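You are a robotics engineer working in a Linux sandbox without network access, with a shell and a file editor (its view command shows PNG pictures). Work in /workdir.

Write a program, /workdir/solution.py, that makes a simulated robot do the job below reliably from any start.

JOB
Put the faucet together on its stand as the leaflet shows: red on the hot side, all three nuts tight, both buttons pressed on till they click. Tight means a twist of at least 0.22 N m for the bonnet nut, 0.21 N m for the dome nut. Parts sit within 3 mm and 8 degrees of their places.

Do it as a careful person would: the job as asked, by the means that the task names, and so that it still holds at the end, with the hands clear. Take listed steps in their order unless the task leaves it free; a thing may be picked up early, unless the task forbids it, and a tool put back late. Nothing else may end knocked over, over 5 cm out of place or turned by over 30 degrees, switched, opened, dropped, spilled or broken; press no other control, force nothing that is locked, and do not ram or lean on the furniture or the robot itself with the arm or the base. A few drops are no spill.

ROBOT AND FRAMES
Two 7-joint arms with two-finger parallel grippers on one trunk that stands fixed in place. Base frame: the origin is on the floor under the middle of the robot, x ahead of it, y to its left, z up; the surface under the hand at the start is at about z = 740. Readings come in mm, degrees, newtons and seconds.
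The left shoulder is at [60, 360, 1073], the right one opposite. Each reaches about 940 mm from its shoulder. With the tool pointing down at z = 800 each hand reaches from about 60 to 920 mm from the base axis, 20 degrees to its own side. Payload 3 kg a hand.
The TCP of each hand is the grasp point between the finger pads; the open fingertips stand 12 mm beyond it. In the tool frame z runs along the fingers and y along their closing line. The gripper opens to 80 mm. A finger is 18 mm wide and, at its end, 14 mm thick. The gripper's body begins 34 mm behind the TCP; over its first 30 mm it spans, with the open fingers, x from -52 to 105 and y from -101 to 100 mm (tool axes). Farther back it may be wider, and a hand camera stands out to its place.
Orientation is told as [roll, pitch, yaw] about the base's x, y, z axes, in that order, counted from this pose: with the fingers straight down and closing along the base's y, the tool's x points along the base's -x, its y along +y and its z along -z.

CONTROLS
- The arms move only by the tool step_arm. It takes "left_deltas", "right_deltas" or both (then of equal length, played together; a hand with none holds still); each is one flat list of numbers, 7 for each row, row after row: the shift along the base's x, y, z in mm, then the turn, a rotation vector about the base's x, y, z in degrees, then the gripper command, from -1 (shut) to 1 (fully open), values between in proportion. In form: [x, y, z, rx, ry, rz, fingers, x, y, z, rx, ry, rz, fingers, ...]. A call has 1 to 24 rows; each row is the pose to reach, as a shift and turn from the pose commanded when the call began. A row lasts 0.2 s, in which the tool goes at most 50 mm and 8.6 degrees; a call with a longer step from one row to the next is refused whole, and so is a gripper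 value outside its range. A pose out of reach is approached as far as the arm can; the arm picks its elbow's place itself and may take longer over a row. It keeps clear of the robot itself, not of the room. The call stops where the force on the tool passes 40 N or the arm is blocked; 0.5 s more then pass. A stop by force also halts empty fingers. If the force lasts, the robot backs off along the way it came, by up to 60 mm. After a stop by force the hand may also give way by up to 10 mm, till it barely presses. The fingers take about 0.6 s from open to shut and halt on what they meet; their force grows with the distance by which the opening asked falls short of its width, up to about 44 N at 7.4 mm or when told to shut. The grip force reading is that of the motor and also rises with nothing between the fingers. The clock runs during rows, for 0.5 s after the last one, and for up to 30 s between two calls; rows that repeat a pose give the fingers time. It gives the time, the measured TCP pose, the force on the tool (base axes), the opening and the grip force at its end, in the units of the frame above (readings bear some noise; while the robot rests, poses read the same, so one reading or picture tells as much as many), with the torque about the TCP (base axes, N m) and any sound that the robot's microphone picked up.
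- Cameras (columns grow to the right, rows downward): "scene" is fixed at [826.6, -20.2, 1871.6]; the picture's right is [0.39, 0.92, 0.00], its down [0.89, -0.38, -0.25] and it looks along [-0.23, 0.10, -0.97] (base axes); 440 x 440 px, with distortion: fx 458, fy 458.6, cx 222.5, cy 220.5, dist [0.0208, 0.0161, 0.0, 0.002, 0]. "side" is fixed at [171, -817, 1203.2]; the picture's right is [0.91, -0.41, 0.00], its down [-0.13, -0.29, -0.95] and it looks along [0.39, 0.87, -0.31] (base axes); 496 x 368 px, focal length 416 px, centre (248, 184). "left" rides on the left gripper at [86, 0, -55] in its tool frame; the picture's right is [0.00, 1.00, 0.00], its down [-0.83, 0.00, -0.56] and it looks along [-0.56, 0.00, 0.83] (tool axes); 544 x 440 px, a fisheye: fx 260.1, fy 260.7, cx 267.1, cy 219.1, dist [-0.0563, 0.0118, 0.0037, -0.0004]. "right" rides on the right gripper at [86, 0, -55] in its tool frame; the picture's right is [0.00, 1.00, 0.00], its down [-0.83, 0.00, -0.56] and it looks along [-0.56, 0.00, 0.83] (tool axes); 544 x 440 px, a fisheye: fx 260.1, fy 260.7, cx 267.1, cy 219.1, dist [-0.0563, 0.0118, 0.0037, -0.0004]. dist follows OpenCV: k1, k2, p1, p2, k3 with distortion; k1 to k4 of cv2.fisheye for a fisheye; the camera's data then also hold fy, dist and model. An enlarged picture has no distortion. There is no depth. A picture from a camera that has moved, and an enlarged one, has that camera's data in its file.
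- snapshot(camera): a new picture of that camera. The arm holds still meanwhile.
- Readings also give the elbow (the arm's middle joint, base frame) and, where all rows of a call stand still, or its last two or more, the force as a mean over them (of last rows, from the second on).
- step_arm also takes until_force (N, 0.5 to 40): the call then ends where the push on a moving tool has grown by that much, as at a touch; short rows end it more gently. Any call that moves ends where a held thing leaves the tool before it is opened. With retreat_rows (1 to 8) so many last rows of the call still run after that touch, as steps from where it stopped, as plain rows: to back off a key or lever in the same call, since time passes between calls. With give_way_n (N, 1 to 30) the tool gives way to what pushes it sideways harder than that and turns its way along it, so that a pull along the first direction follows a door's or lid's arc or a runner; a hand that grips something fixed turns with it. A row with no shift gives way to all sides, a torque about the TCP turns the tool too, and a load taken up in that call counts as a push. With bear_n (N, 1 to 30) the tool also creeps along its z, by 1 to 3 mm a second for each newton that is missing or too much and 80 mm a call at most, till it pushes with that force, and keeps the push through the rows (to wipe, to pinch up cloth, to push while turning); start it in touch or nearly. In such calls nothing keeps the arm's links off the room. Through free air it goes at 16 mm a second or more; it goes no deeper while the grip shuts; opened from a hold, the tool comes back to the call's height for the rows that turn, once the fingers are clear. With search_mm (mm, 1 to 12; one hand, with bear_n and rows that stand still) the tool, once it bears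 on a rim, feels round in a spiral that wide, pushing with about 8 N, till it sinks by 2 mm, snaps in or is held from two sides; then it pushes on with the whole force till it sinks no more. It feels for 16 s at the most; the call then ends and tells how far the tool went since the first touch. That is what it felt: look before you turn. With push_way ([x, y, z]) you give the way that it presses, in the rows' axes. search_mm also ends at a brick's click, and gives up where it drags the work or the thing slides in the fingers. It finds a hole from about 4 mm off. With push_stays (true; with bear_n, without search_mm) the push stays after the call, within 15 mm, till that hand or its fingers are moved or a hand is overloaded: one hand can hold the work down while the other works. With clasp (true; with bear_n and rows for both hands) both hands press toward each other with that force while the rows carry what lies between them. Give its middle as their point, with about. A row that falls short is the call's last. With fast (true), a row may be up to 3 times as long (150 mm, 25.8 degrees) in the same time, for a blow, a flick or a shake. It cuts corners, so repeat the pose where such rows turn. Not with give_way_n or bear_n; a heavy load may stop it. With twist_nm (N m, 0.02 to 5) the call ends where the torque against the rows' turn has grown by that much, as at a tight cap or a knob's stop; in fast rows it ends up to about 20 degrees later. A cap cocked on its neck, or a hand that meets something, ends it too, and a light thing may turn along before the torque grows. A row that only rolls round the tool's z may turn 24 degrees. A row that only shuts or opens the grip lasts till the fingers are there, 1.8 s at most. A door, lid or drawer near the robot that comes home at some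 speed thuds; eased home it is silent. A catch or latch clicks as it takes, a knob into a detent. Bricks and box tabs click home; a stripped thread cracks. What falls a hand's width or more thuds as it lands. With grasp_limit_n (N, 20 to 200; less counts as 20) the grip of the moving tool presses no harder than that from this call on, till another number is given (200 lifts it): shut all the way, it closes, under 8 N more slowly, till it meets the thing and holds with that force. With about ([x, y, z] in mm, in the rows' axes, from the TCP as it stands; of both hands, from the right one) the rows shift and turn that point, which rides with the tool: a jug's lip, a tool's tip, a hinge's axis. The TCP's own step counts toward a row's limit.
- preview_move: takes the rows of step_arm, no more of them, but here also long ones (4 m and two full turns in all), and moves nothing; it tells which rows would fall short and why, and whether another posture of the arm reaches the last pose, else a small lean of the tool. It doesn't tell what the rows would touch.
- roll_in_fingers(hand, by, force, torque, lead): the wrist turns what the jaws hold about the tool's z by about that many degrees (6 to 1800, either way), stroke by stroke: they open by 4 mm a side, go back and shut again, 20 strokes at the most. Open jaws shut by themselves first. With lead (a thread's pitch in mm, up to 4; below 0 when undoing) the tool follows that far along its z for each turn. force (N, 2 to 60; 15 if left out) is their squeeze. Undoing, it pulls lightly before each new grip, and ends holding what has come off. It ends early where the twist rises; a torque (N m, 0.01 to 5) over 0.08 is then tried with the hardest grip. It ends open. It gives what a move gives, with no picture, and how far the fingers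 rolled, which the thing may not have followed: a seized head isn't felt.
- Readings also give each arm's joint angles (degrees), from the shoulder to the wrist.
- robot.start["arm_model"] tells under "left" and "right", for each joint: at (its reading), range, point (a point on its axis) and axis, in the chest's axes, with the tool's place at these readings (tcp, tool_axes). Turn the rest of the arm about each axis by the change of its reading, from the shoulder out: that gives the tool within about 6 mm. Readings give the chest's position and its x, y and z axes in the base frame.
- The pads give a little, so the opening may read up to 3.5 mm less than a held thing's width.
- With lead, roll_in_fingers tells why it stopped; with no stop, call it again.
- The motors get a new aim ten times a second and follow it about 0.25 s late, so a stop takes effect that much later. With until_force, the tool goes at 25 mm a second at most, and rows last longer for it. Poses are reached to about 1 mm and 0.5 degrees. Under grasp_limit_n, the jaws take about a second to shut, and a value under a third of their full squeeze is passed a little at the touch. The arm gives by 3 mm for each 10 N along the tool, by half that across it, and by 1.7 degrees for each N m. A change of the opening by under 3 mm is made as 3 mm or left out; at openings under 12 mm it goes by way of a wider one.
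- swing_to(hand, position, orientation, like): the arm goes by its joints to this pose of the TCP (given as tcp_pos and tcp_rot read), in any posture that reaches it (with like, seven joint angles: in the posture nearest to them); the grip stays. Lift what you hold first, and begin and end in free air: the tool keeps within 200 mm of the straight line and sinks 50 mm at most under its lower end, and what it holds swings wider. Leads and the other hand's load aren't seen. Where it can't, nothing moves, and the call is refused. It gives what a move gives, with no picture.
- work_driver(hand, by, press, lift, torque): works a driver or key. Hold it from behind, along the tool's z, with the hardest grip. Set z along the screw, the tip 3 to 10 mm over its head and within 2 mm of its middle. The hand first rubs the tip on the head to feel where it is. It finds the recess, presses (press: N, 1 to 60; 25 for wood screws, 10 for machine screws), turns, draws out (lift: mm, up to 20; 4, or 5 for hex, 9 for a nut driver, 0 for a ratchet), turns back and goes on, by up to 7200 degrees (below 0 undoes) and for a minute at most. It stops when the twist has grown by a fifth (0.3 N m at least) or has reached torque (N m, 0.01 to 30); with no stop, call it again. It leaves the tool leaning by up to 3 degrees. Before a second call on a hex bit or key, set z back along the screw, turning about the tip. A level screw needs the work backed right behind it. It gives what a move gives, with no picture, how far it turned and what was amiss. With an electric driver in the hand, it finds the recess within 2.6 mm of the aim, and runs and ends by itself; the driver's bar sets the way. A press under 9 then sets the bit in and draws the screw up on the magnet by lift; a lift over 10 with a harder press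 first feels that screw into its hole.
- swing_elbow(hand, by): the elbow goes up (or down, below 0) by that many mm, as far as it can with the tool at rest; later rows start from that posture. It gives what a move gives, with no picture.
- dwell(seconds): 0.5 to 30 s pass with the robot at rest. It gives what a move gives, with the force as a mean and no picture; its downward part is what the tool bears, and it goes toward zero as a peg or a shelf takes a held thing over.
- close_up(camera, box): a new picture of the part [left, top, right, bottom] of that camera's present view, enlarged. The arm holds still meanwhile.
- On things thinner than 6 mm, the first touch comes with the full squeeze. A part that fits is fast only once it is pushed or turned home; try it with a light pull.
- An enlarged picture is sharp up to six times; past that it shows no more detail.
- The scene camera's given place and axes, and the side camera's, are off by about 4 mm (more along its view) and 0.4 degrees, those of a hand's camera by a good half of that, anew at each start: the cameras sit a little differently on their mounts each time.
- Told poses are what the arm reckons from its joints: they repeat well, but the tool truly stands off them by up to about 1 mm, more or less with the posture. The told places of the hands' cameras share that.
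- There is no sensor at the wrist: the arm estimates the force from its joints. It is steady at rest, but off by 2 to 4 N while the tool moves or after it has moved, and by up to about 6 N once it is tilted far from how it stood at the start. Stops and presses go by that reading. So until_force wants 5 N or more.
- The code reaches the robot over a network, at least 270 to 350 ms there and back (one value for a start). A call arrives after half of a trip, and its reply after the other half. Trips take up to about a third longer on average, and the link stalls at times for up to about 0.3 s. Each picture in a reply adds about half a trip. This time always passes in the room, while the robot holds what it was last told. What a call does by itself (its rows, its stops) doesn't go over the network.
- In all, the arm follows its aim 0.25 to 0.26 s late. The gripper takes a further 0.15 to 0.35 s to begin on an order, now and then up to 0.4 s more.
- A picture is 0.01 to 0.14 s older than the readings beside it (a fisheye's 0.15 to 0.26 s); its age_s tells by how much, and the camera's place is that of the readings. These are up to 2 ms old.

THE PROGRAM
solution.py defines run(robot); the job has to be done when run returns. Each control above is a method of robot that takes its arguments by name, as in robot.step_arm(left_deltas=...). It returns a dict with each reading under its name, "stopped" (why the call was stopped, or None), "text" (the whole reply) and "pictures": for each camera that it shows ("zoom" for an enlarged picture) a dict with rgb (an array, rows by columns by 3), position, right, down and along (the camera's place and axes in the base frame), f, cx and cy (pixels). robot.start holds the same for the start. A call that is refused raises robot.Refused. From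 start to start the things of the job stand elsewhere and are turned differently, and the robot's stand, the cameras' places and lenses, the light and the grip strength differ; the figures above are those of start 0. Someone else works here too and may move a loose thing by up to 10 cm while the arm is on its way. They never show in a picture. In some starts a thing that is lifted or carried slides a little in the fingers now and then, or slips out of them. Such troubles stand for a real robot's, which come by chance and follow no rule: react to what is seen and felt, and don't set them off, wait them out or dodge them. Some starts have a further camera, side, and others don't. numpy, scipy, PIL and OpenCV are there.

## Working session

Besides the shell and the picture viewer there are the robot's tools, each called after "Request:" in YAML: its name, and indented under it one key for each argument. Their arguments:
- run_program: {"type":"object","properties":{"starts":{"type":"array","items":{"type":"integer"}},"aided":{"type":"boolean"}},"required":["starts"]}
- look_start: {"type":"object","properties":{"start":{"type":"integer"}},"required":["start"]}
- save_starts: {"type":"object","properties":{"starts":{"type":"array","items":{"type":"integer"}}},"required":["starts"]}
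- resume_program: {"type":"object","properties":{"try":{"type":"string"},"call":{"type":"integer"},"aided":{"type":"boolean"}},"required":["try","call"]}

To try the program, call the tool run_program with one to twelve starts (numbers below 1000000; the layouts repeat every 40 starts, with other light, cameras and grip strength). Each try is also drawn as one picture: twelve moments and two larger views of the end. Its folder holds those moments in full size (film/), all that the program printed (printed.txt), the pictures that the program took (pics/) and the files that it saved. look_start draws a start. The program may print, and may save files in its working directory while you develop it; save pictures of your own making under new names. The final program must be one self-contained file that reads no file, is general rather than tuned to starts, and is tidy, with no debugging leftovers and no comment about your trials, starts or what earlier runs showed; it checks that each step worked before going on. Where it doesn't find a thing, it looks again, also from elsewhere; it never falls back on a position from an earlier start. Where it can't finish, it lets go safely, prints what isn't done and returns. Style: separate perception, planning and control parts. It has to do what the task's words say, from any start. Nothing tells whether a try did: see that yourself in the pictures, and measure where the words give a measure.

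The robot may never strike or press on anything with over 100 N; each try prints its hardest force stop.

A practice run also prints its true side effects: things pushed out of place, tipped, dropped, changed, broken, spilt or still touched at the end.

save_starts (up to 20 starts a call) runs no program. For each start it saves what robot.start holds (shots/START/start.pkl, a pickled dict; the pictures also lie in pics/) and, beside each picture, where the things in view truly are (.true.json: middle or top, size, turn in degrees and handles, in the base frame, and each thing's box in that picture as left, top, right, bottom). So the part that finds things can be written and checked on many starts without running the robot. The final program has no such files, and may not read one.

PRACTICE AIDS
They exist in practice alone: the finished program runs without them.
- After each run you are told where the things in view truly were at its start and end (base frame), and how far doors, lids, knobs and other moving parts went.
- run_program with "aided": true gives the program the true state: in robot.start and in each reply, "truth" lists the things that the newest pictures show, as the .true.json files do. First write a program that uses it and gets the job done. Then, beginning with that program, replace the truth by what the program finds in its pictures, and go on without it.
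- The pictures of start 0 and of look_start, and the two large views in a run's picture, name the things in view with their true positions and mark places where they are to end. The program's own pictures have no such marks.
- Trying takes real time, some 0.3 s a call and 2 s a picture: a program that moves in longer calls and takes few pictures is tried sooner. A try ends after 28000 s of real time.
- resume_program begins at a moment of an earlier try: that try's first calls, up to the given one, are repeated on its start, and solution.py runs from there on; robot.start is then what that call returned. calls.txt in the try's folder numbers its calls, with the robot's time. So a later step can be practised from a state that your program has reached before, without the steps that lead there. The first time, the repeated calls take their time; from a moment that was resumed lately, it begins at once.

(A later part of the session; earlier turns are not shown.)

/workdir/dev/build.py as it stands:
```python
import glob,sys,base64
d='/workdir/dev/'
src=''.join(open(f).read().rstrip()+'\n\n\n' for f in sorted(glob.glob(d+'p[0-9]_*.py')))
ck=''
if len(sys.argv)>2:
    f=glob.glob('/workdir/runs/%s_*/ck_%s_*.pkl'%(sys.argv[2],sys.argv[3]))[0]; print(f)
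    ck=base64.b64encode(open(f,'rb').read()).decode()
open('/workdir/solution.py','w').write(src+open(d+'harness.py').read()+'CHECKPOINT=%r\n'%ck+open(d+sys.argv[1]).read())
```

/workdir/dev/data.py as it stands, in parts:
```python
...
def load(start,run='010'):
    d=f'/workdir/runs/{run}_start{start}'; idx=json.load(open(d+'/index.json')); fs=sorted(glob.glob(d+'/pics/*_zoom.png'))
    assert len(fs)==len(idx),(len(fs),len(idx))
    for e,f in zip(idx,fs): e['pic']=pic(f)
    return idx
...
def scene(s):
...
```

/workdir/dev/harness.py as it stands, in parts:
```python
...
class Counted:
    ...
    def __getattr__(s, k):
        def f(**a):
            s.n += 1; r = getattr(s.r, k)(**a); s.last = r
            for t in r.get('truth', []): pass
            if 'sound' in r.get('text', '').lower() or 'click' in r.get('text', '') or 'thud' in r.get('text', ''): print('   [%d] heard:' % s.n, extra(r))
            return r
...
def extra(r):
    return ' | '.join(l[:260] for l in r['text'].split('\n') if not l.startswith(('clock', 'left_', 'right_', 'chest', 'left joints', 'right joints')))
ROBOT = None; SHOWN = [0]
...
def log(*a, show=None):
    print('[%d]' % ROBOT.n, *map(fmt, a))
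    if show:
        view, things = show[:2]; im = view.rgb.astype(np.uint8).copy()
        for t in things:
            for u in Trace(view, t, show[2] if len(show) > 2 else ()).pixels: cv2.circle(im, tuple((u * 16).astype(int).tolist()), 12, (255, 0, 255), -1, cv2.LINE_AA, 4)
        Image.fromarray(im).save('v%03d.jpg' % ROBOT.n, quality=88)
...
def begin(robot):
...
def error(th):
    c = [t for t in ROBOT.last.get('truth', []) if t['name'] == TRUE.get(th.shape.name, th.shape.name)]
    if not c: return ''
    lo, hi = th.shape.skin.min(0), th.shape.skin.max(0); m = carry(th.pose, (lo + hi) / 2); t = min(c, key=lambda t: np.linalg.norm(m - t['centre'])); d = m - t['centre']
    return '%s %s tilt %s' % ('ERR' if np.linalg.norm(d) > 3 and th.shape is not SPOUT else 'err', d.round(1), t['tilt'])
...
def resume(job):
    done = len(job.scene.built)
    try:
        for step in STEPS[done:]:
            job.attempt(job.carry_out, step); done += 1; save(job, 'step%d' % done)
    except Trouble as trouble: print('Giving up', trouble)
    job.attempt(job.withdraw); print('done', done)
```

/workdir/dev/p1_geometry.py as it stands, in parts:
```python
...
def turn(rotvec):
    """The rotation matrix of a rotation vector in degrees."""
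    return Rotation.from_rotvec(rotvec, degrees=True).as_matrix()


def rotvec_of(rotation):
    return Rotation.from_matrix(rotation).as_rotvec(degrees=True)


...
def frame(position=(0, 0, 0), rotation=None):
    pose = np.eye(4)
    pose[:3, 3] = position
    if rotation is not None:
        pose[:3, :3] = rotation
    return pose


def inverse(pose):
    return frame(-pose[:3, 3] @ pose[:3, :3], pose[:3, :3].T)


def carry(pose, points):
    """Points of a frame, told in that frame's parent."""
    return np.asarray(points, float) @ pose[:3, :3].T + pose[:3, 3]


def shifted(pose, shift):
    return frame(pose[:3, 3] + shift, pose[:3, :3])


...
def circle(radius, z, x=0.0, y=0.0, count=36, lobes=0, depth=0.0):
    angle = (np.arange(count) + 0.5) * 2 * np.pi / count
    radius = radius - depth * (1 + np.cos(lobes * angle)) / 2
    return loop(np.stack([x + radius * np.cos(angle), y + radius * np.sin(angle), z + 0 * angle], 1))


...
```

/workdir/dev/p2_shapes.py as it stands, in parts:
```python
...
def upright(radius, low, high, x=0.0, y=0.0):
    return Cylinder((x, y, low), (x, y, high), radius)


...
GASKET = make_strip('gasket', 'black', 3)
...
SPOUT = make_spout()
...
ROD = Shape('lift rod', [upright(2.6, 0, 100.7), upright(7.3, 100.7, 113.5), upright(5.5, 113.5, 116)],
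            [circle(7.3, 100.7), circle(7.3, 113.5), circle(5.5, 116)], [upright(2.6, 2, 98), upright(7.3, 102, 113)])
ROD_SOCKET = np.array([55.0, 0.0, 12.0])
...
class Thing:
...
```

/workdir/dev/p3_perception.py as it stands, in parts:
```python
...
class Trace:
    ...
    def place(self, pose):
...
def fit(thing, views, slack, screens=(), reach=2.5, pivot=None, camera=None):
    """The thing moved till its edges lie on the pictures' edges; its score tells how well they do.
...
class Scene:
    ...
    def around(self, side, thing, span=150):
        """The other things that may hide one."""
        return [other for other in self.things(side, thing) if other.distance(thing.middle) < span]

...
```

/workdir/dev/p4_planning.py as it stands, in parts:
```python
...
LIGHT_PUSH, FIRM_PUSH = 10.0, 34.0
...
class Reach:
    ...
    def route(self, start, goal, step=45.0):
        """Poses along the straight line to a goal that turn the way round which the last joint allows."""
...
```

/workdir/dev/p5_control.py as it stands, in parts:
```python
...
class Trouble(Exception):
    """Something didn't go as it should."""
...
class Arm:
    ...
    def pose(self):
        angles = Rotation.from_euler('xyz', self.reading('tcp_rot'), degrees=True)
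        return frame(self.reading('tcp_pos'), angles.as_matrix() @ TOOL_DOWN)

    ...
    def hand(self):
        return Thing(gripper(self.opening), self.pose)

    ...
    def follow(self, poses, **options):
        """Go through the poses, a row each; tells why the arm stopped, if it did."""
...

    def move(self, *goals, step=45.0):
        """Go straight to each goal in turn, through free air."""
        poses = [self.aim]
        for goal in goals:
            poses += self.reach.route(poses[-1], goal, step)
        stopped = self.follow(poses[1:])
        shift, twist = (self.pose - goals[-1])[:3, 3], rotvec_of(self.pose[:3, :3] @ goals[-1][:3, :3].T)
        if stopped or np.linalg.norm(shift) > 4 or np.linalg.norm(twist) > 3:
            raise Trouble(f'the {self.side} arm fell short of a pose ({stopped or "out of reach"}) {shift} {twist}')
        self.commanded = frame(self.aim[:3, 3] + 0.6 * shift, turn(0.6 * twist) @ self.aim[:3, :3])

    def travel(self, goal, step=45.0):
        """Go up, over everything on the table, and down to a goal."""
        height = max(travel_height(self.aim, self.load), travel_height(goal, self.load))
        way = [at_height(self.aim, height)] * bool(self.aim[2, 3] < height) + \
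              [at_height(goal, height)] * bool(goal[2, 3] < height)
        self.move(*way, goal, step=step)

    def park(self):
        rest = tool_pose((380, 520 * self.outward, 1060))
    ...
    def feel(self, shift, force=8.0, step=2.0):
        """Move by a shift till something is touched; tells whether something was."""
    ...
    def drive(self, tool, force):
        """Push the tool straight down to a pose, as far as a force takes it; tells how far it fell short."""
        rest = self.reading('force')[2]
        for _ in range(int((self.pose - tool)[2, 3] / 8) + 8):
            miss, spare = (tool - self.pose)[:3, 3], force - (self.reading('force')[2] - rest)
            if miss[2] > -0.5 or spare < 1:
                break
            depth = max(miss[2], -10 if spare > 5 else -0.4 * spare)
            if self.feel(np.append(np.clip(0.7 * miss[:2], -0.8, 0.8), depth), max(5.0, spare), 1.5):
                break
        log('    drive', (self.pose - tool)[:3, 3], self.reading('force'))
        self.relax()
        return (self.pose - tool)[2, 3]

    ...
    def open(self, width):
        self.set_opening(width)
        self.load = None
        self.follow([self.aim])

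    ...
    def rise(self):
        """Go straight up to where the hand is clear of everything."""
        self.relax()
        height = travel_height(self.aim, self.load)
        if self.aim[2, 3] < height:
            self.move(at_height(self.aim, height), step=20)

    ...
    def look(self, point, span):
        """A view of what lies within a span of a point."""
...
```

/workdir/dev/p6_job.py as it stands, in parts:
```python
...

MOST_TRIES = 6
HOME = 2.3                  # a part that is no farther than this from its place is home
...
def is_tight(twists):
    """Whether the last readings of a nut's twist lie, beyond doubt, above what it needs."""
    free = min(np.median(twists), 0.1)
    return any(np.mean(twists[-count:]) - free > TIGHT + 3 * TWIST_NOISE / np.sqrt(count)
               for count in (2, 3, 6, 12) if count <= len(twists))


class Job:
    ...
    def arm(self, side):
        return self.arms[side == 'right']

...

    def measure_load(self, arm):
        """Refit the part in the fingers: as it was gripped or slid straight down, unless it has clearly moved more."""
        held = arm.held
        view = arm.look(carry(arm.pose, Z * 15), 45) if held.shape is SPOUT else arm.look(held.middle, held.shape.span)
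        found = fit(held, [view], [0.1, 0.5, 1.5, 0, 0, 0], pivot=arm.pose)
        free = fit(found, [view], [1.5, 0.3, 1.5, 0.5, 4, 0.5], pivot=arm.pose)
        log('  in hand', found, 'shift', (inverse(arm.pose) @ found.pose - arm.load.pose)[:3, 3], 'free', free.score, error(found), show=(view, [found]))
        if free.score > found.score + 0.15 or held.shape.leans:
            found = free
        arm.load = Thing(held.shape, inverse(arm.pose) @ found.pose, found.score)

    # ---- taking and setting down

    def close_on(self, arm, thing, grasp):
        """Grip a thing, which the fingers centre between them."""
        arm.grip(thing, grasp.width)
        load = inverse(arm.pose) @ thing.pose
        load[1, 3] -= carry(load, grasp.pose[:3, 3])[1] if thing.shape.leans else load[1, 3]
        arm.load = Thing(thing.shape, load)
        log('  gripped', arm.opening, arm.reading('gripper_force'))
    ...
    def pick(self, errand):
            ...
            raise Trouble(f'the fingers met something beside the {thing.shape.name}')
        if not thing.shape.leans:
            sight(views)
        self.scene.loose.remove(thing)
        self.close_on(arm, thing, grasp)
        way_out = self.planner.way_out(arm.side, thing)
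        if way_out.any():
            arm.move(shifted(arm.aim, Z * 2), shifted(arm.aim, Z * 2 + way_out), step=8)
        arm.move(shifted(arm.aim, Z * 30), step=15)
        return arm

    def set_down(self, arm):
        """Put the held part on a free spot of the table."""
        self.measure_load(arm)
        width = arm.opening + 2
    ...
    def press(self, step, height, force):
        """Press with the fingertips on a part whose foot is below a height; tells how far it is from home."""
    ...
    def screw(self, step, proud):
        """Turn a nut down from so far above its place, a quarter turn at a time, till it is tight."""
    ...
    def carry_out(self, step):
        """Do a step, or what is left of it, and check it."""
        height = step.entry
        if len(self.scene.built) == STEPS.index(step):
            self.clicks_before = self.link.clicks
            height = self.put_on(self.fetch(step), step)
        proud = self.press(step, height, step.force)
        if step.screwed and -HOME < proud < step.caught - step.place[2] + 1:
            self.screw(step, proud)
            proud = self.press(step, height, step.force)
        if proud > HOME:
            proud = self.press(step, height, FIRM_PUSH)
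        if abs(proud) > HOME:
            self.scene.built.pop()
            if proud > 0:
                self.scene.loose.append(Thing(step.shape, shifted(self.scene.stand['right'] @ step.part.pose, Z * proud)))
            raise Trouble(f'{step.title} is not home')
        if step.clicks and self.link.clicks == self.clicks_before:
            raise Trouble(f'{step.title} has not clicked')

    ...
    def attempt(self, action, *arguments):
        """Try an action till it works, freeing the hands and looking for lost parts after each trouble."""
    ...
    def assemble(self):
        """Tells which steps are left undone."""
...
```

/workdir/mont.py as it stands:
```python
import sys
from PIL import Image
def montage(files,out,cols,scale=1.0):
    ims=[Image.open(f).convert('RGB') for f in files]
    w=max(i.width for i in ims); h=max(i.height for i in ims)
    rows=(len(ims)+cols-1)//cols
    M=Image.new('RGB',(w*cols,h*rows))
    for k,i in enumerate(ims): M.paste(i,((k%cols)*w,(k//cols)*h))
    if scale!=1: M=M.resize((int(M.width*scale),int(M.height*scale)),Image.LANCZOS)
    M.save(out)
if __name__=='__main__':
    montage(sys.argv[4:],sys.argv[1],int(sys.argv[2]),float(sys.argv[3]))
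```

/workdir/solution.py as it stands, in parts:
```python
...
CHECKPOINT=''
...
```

```bash
cd /workdir/runs/039_start6; grep -n "" printed.txt | sed -n '1,200p' | cut -c1-180 | grep -v "gripped\|checkpoint\|TROUBLE" | head -60; sed -n '203,222p' calls.txt | tr '\n' ';'; for s in 2 3; do echo; echo == $s; grep "Trouble\|tight\|set down\|pressed the gasket\|pressed the valve\|pressed the deck\|sank.*\[-\?[12]" ../039_start$s/printed.txt | cut -c1-150; done
```

```text
1:[30] calibrated right stand@[624.7  -1.  790. ] y-0.3 t0.0 s0.80 6
2:[44] calibrated left stand@[625.2  -0.3 790. ] y-0.1 t0.0 s0.86 6
3:[44] survey; missing [] 3
4:[44] pick gasket@[758.2 313.  757.3] y-29.1 t0.4 s0.70 left yaw -119 lean 0 cost 5.66
6:[53]   in hand gasket@[758.4 313.  757.8] y-29.2 t0.2 s0.73 shift [-0.02 -0.11  0.04] free 0.71 err [ 0.4  0.3 -0.7] tilt 0
7:[56]   in hand gasket@[625.2  -0.8 874.7] y-0.4 t0.2 s0.60 shift [ 0.03 -0.11  0.17] free 0.64 err [-0.3  0.1 -0.8] tilt 0
8:[58]   aligned 1 [0.22 0.03 0.27] [ 0.03 -0.03  0.13]
9:[59]     drive [ 0.12  0.03 -0.63] [ 0.  -1.4  0.5]
10:[59]   sank to 68.37 [0. 0. 0.]
11:[64]     drive [-0.08 -0.27  0.07] [-0.4 -2.1 11.3]
12:[65]   released at 28.77 clicks 0
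13:[75]     drive [-0.47  0.6  16.05] [-0.2  2.3  2.6]
14:[77]   pressed the gasket right 12.15 clicks 0 ERR [  0.2  -1.  -12.5] tilt 13
15:[87]     drive [0.93 1.1  3.25] [-0.6  1.  36.6]
16:[90]   pressed the gasket right -0.05 clicks 0 err [ 0.2 -2.   0.5] tilt 0
18:[90] pick deck plate@[404.8 245.2 740.7] y-30.9 t0.4 s0.76 left yaw -121 lean 0 cost 8.08
20:[101]   in hand deck plate@[404.2 245.2 741.3] y-31.1 t0.5 s0.60 shift [0.02 0.08 0.03] free 0.61 err [0.2 0.3 1.2] tilt 0
21:[104]   in hand deck plate@[625.4  -0.8 874.5] y-0.2 t0.2 s0.70 shift [-0.04  0.06  1.28] free 0.72 err [-0.2  0.2  0.5] tilt 1
22:[105]   aligned 0 [ 0.41  0.12 -0.07] [ 0.03  0.42 -0.1 ]
23:[110]     drive [-0.49  0.12  0.43] [-1.4 -2.9 -0.7]
24:[110]   sank to 27.43 [0. 0. 0.]
25:[110]     drive [-0.49  0.12  0.43] [-1.4 -2.9 -0.7]
26:[110]   released at 27.43 clicks 0
27:[121]     drive [-0.07 -0.1   3.55] [ 0.  -1.1 12.9]
28:[123]   pressed the deck plate right -0.35 clicks 0 err [-0.8 -1.   0. ] tilt 0
30:[123] pick valve seat@[501.8 120.4 740. ] y0.0 t0.0 s0.64 left yaw -75 lean 0 cost 5.00
32:[135]   in hand valve seat@[502.5 120.5 740. ] y-0.0 t0.0 s0.64 shift [-0.01  0.45 -0.02] free 0.65 err [ 0.4  0.5 -0. ] tilt 0
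33:[138]   in hand valve seat@[625.1  50.  830. ] y15.1 t0.1 s0.48 shift [-0.07 -0.03  0.23] free 0.51 err [-0.  0.  0.] tilt 0
34:[142]   aligned 3 [0.34 0.01 0.13] [-0.12  0.07  0.08]
35:[143]     drive [-0.06 -0.29 -0.37] [-0.8 -0.8  1.9]
36:[143]   sank to 24.63 [0. 0. 0.]
37:[143]     drive [-0.06 -0.29 -0.37] [-0.8 -0.8  1.9]
38:[143]   released at 24.63 clicks 0
39:[152]     drive [-0.15  0.66  4.2 ] [-3.1  1.8 10.6]
40:[154]   pressed the valve seat on the hot side right 0.20 clicks 0 err [-0.2  0.  -0. ] tilt 0
42:[154] pick valve seat@[518.5 -63.6 740. ] y-0.0 t0.0 s0.62 right yaw 30 lean 0 cost 5.30
44:[164]   in hand valve seat@[518.8 -62.8 740.8] y-0.0 t0.0 s0.52 shift [-0.05  0.65  0.02] free 0.57 err [-0.3 -0.8  0.8] tilt 1
45:[167]   in hand valve seat@[624.2 -51.1 830.9] y29.7 t0.4 s0.49 shift [-0.12  0.52 -0.28] free 0.62 err [-0.9 -0.2  0.9] tilt 1
46:[168]   aligned 0 [-0.1   0.04 -0.07] [ 0.27 -0.07  0.06]
47:[169]     drive [0.   0.14 0.23] [-1.   4.   1.8]
48:[169]   sank to 25.23 [0. 0. 0.]
49:[169]     drive [0.   0.14 0.23] [-1.   4.   1.8]
50:[169]   released at 25.23 clicks 0
51:[177]     drive [-0.09 -0.24  4.2 ] [0.5 2.6 1.2]
52:[178]   pressed the valve seat on the cold side right 0.20 clicks 0 err [-0.6 -1.   0. ] tilt 0
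54:[178] pick red cartridge@[698.6 171.  740. ] y-0.0 t0.0 s0.82 left yaw -60 lean 0 cost 1.99
56:[189]   in hand red cartridge@[699.1 171.1 739.8] y0.0 t0.0 s0.91 shift [ 0.05  0.29 -0.16] free 0.94 err [-0.   0.1 -0.7] tilt 0
57:[192]   in hand red cartridge@[624.7  50.5 830.4] y0.0 t0.0 s0.75 shift [ 0.03  0.04 -0.54] free 0.85 err [-0.4 -0.5 -0.1] tilt 0
58:[193]   aligned 0 [-0.07  0.12  0.68] [ 0.    0.   -0.12]
59:[196]     drive [ 0.53 -0.08  1.98] [ 0.1  1.3 11.7]
60:[197]   sank to 27.38 [0. 0. 0.]
61:[204]     drive [ 0.73 -0.48  0.48] [-1.7 -1.3 29.6]
62:[205]   released at 12.68 clicks 0
63:[217]     drive [1.05 0.96 4.  ] [-0.8  2.7  4.2]
64:Trouble: the right arm fell short of a pose (out of reach) [-0.6 -4.8  0.8] [ 0.49 -0.9  -0.24].
66:Trouble: the right arm fell short of a pose (out of reach) [-0.35 -5.24  0.4 ] [ 0.49 -1.   -0.24].
68:Trouble: the right arm fell short of a pose (out of reach) [-0.45 -4.84  0.8 ] [ 0.49 -1.   -0.24].
70:Trouble: the right arm fell short of a pose (out of reach) [-0.45 -5.24  1.  ] [ 0.49 -1.   -0.24].
72:Trouble: the right arm fell short of a pose (out of reach) [-0.35 -5.44  1.2 ] [ 0.49 -1.   -0.24].
74:Trouble: the right arm fell short of a pose (out of reach) [-0.55 -5.64  0.5 ] [ 0.49 -1.   -0.24].
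203 378.3 s step_arm;204 379.4 s step_arm;205 380.4 s step_arm;206 381.8 s step_arm;207 383.2 s step_arm;208 387.6 s step_arm;209 391.6 s step_arm;210 393.6 s step_arm;211 395.8 s step_arm;212 397.2 s step_arm;213 398.6 s step_arm;214 400.0 s step_arm;215 401.4 s step_arm;216 402.7 s step_arm;217 404.0 s step_arm;218 405.0 s step_arm;219 406.0 s step_arm;220 407.3 s step_arm;221 409.6 s step_arm;222 411.2 s step_arm;
== 2
[84]   pressed the gasket right 0.45 clicks 0 err [ 0.2 -0.1  0.5] tilt 0
[115]   pressed the deck plate right 0.55 clicks 0 err [ 0.2  0.9 -0. ] tilt 0
[141]   pressed the valve seat on the hot side right 0.80 clicks 0 err [ 0.5 -0.1 -0. ] tilt 0
[184]   pressed the valve seat on the cold side right 0.60 clicks 0 err [ 0.7 -0.1  0. ] tilt 0
[395]   tight 1095.00 of 1056.00 [0.03 0.14 0.07 0.07 0.24 0.33 0.36 0.5 ] 0.06 0.05
[529]   tight 1087.50 of 1080.00 [0.1  0.01 0.05 0.04 0.11 0.25 0.4  0.56] 0.03 0.05
[548] set down at [390.02   0.03 740.  ]
[784]   tight 2190.00 of 2232.00 [-0.01 -0.04  0.23  0.28  0.31  0.19  0.36  0.44] -0.01 0.07
Trouble: the lift rod has moved.

== 3
[86]   pressed the gasket right -0.15 clicks 0 err [ 0.3 -1.7  0.5] tilt 0
[119]   pressed the deck plate right -0.25 clicks 0 err [ 1.3 -0.7  0. ] tilt 0
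[151]   pressed the valve seat on the hot side right -0.10 clicks 0 err [ 0.9 -1.7 -0. ] tilt 0
[196]   pressed the valve seat on the cold side right -0.20 clicks 0 err [-0.4 -1.7  0. ] tilt 0
[402]   tight 1087.50 of 1056.00 [0.02 0.03 0.03 0.06 0.1  0.21 0.39 0.53] -0.06 0.06
[544]   tight 1095.00 of 1080.00 [-0.01 -0.07 -0.07 -0.12 -0.03  0.02  0.33  0.4 ] -0.05 0.06
[562] set down at [438.68  59.69 755.  ]
Trouble: the spout has moved.
[816]   tight 2175.00 of 2208.00 [-0.02  0.03 -0.01  0.1   0.19  0.04  0.31  0.4 ] -0.02 0.06
[875] set down at [390.   0. 740.]
[1084]   sank to 33.42 [1.2 0.  0. ]
[1096]   sank to -11.18 [-1.2  0.   0. ]
```

```bash
cd /workdir/runs; python ../mont.py /tmp/m1.png 4 1 039_start3/v1067.jpg 039_start3/v1070.jpg 039_start3/v1086.jpg 039_start2/v1030.jpg; python -c "
from PIL import Image
print(Image.open('/tmp/m1.png').size)"
```

```text
(2176, 544)
```

View /tmp/m1.png

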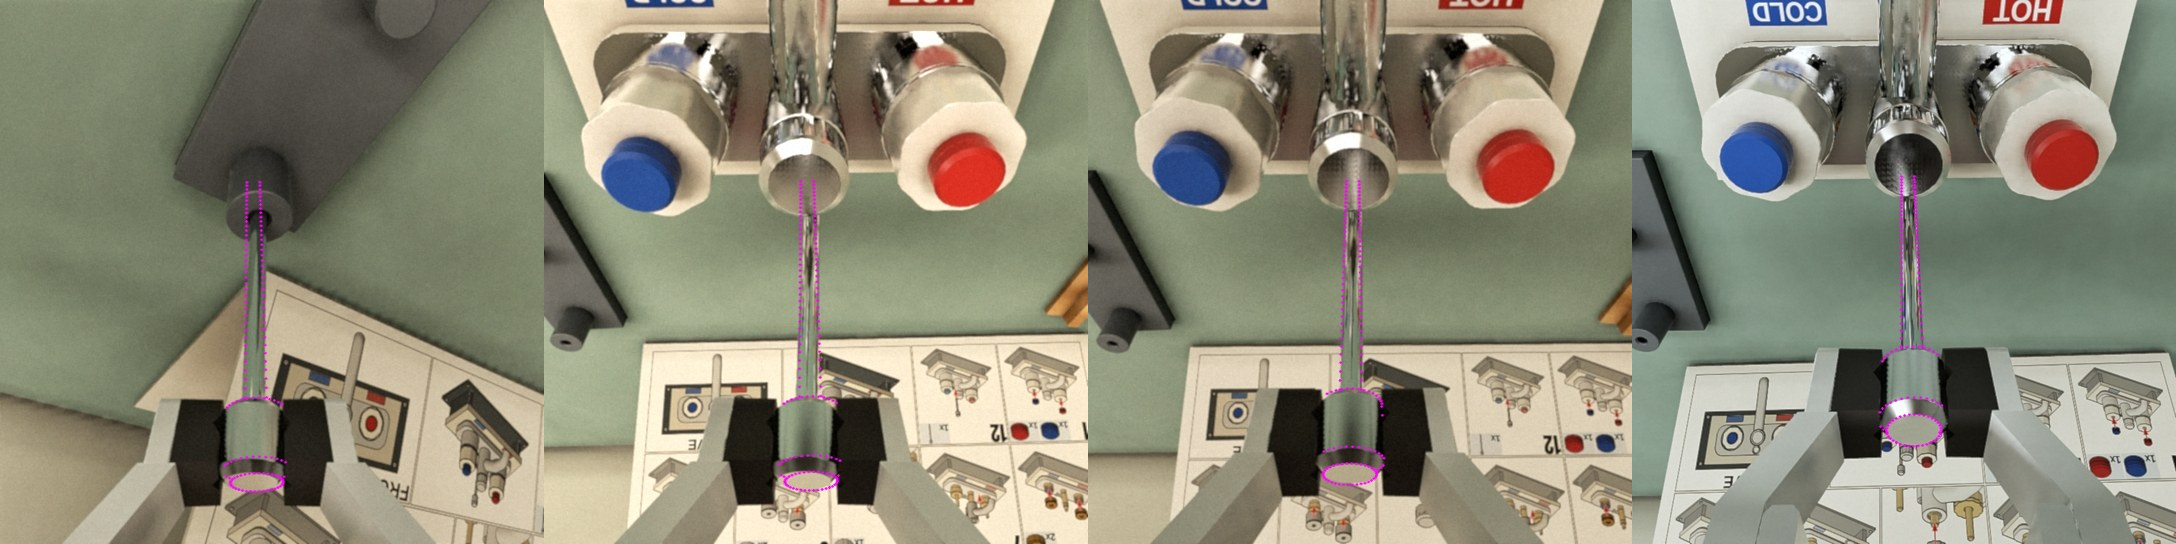

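```bash
cd /workdir/dev; python - <<'E'
s=open('p5_control.py').read()
old=s[s.index("    def move(self, *goals"):s.index("    def travel(self")]
new='''    def move(self, *goals, step=45.0):
        """Go straight to each goal in turn, through free air."""
        poses = [self.aim]
        for goal in goals:
            poses += self.reach.route(poses[-1], goal, step)
        for way in (poses[1:], poses[-1:]):
            stopped = self.follow(way)
            if stopped:
                raise Trouble(f'the {self.side} arm was stopped: {stopped}')
            shift, twist = (self.pose - self.aim)[:3, 3], rotvec_of(self.pose[:3, :3] @ self.aim[:3, :3].T)
            if np.linalg.norm(shift) < 2.5 and np.linalg.norm(twist) < 2:
                self.commanded = frame(self.aim[:3, 3] + 0.6 * shift, turn(0.6 * twist) @ self.aim[:3, :3])
                return
            log('  off', shift, twist)
            self.commanded = self.pose
        self.aim = self.pose
        raise Trouble(f'the {self.side} arm fell short of a pose')

'''
s=s.replace(old,new)
s=s.replace('''            if self.feel(np.append(np.clip(0.7 * miss[:2], -0.8, 0.8), depth), max(5.0, spare), 1.5):''','''            lead = (self.aim - tool)[:2, 3]
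            aside = np.clip(lead + np.clip(0.7 * miss[:2], -0.8, 0.8), -1.8, 1.8) - lead
            if self.feel(np.append(aside, depth), max(5.0, spare), 1.5):''')
open('p5_control.py','w').write(s)

s=open('p2_shapes.py').read()
s=s.replace("[circle(7.3, 100.7), circle(7.3, 113.5), circle(5.5, 116)], [upright(2.6, 2, 98), upright(7.3, 102, 113)])",
"[circle(2.6, 0), circle(7.3, 100.7), circle(7.3, 113.5), circle(5.5, 116)],\n            [upright(2.6, 2, 98), upright(7.3, 102, 113)])")
open('p2_shapes.py','w').write(s)

s=open('p6_job.py').read()
old=s[s.index("    def measure_load"):s.index("    # ---- taking")]
new='''    def measure_load(self, arm):
        """Refit the part in the fingers: as it was gripped or slid straight down, unless it has clearly moved more."""
        held = arm.held
        views = [arm.look(carry(arm.pose, Z * 15), 45) if held.shape is SPOUT else arm.look(held.middle, held.shape.span)]
        if held.shape is ROD:
            views.append(arm.look(held.position, 20))
        others = self.scene.around(arm.side, held)
        found = fit(held, views, [0.1, 0.5, 1.5, 0, 0, 0], others, pivot=arm.pose)
        free = fit(found, views, [1.5, 0.3, 1.5, 0.5 + (held.shape is ROD), 4, 0.5], others, pivot=arm.pose)
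        log('  in hand', found, 'shift', (inverse(arm.pose) @ found.pose - arm.load.pose)[:3, 3], 'free', free.score, error(found), show=(views[-1], [free], others))
        if free.score > found.score + 0.15 or held.shape.leans or held.shape is ROD:
            found = free
        arm.load = Thing(held.shape, inverse(arm.pose) @ found.pose, found.score)

'''
s=s.replace(old,new)
s=s.replace('''        arm.move(shifted(arm.aim, Z * 30), step=15)
        return arm
''','''        arm.move(shifted(arm.aim, Z * 30), step=15)
        if thing.shape is ROD:      # its tip shows only once it is out of the holder
            arm.rise()
            self.measure_load(arm)
        return arm
''')
s=s.replace("for count in (2, 3, 6, 12) if","for count in (2, 3, 6, 12, 24, 48) if")
s=s.replace("MOST_TRIES = 6","MOST_TRIES = 8")
old=s[s.index("        proud = self.press(step, height, step.force)\n        if step.screwed"):s.index("        if abs(proud) > HOME:")]
new='''        unclicked = step.clicks and self.link.clicks == self.clicks_before
        proud = self.press(step, height, FIRM_PUSH if step.shape is GASKET or unclicked else LIGHT_PUSH)
        if step.screwed and -HOME < proud < step.caught - step.place[2] + 1:
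            self.screw(step, proud)
            proud = self.press(step, height, LIGHT_PUSH)
        for _ in range(3):
            if proud > HOME / 2:
                proud = self.press(step, height, FIRM_PUSH)
'''
s=s.replace(old,new)
open('p6_job.py','w').write(s)

s=open('harness.py').read()
s=s.replace('''            for t in r.get('truth', []): pass
''','''            with open('replies.txt', 'a') as fh:
                h = 'left' if 'left_deltas' in a or a.get('camera') == 'left' else 'right'; d = a.get(h + '_deltas', [])
                fh.write('%d %s %s rows%d %s %s -> %s %s F%s o%s %s\\n' % (s.n, k, h[0], len(d) // 7, np.round(d[-7:], 1).tolist(), {x: np.round(y, 1).tolist() for x, y in a.items() if 'deltas' not in x and x != 'camera'}, r.get(h + '_tcp_pos'), r.get(h + '_tcp_rot'), r.get(h + '_force'), r.get(h + '_opening'), extra(r) if k != 'close_up' else ''))
                if k == 'close_up': fh.write('   truth %s\\n' % [(t['name'], t['centre'], t['tilt']) for t in r.get('truth', []) if np.linalg.norm(np.subtract(t['centre'], r[h + '_tcp_pos'])) < 80])
''')
open('harness.py','w').write(s)
E
cat > xfull.py <<'E'
def run(robot):
    job, m = begin(robot)
    if CHECKPOINT: return resume(job)
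    undone = job.assemble()
    try: job.attempt(job.withdraw)
    except Trouble: pass
    print('.' * 3000); print('UNDONE', [s.title for s in undone], 'clock', ROBOT.last['clock'])
E
sed -i "s/print('.' \* 3000)/print(' ' * 4000)/" xfull.py
cat > summ.sh <<'E'
#!/bin/bash
for d in /workdir/runs/$1_*; do echo "== $d"; grep -a "Trouble:\|Giving\|tight\|set down\|sank.*\[.*[12]\.[24]\|UNDONE\|heard\|off \|survey\|Error\|in hand.*ERR" $d/printed.txt | grep -av "heard: snap" | cut -c1-${2:-130} | uniq | head -${3:-25}; done
E
chmod +x summ.sh; python build.py xfull.py; python -c "import lib"; cat lib.py
```

```text
import glob,os
_d=os.path.dirname(os.path.abspath(__file__))
for _f in sorted(glob.glob(_d+'/p[0-9]_*.py')): exec(compile(open(_f).read(),_f,'exec'))
```

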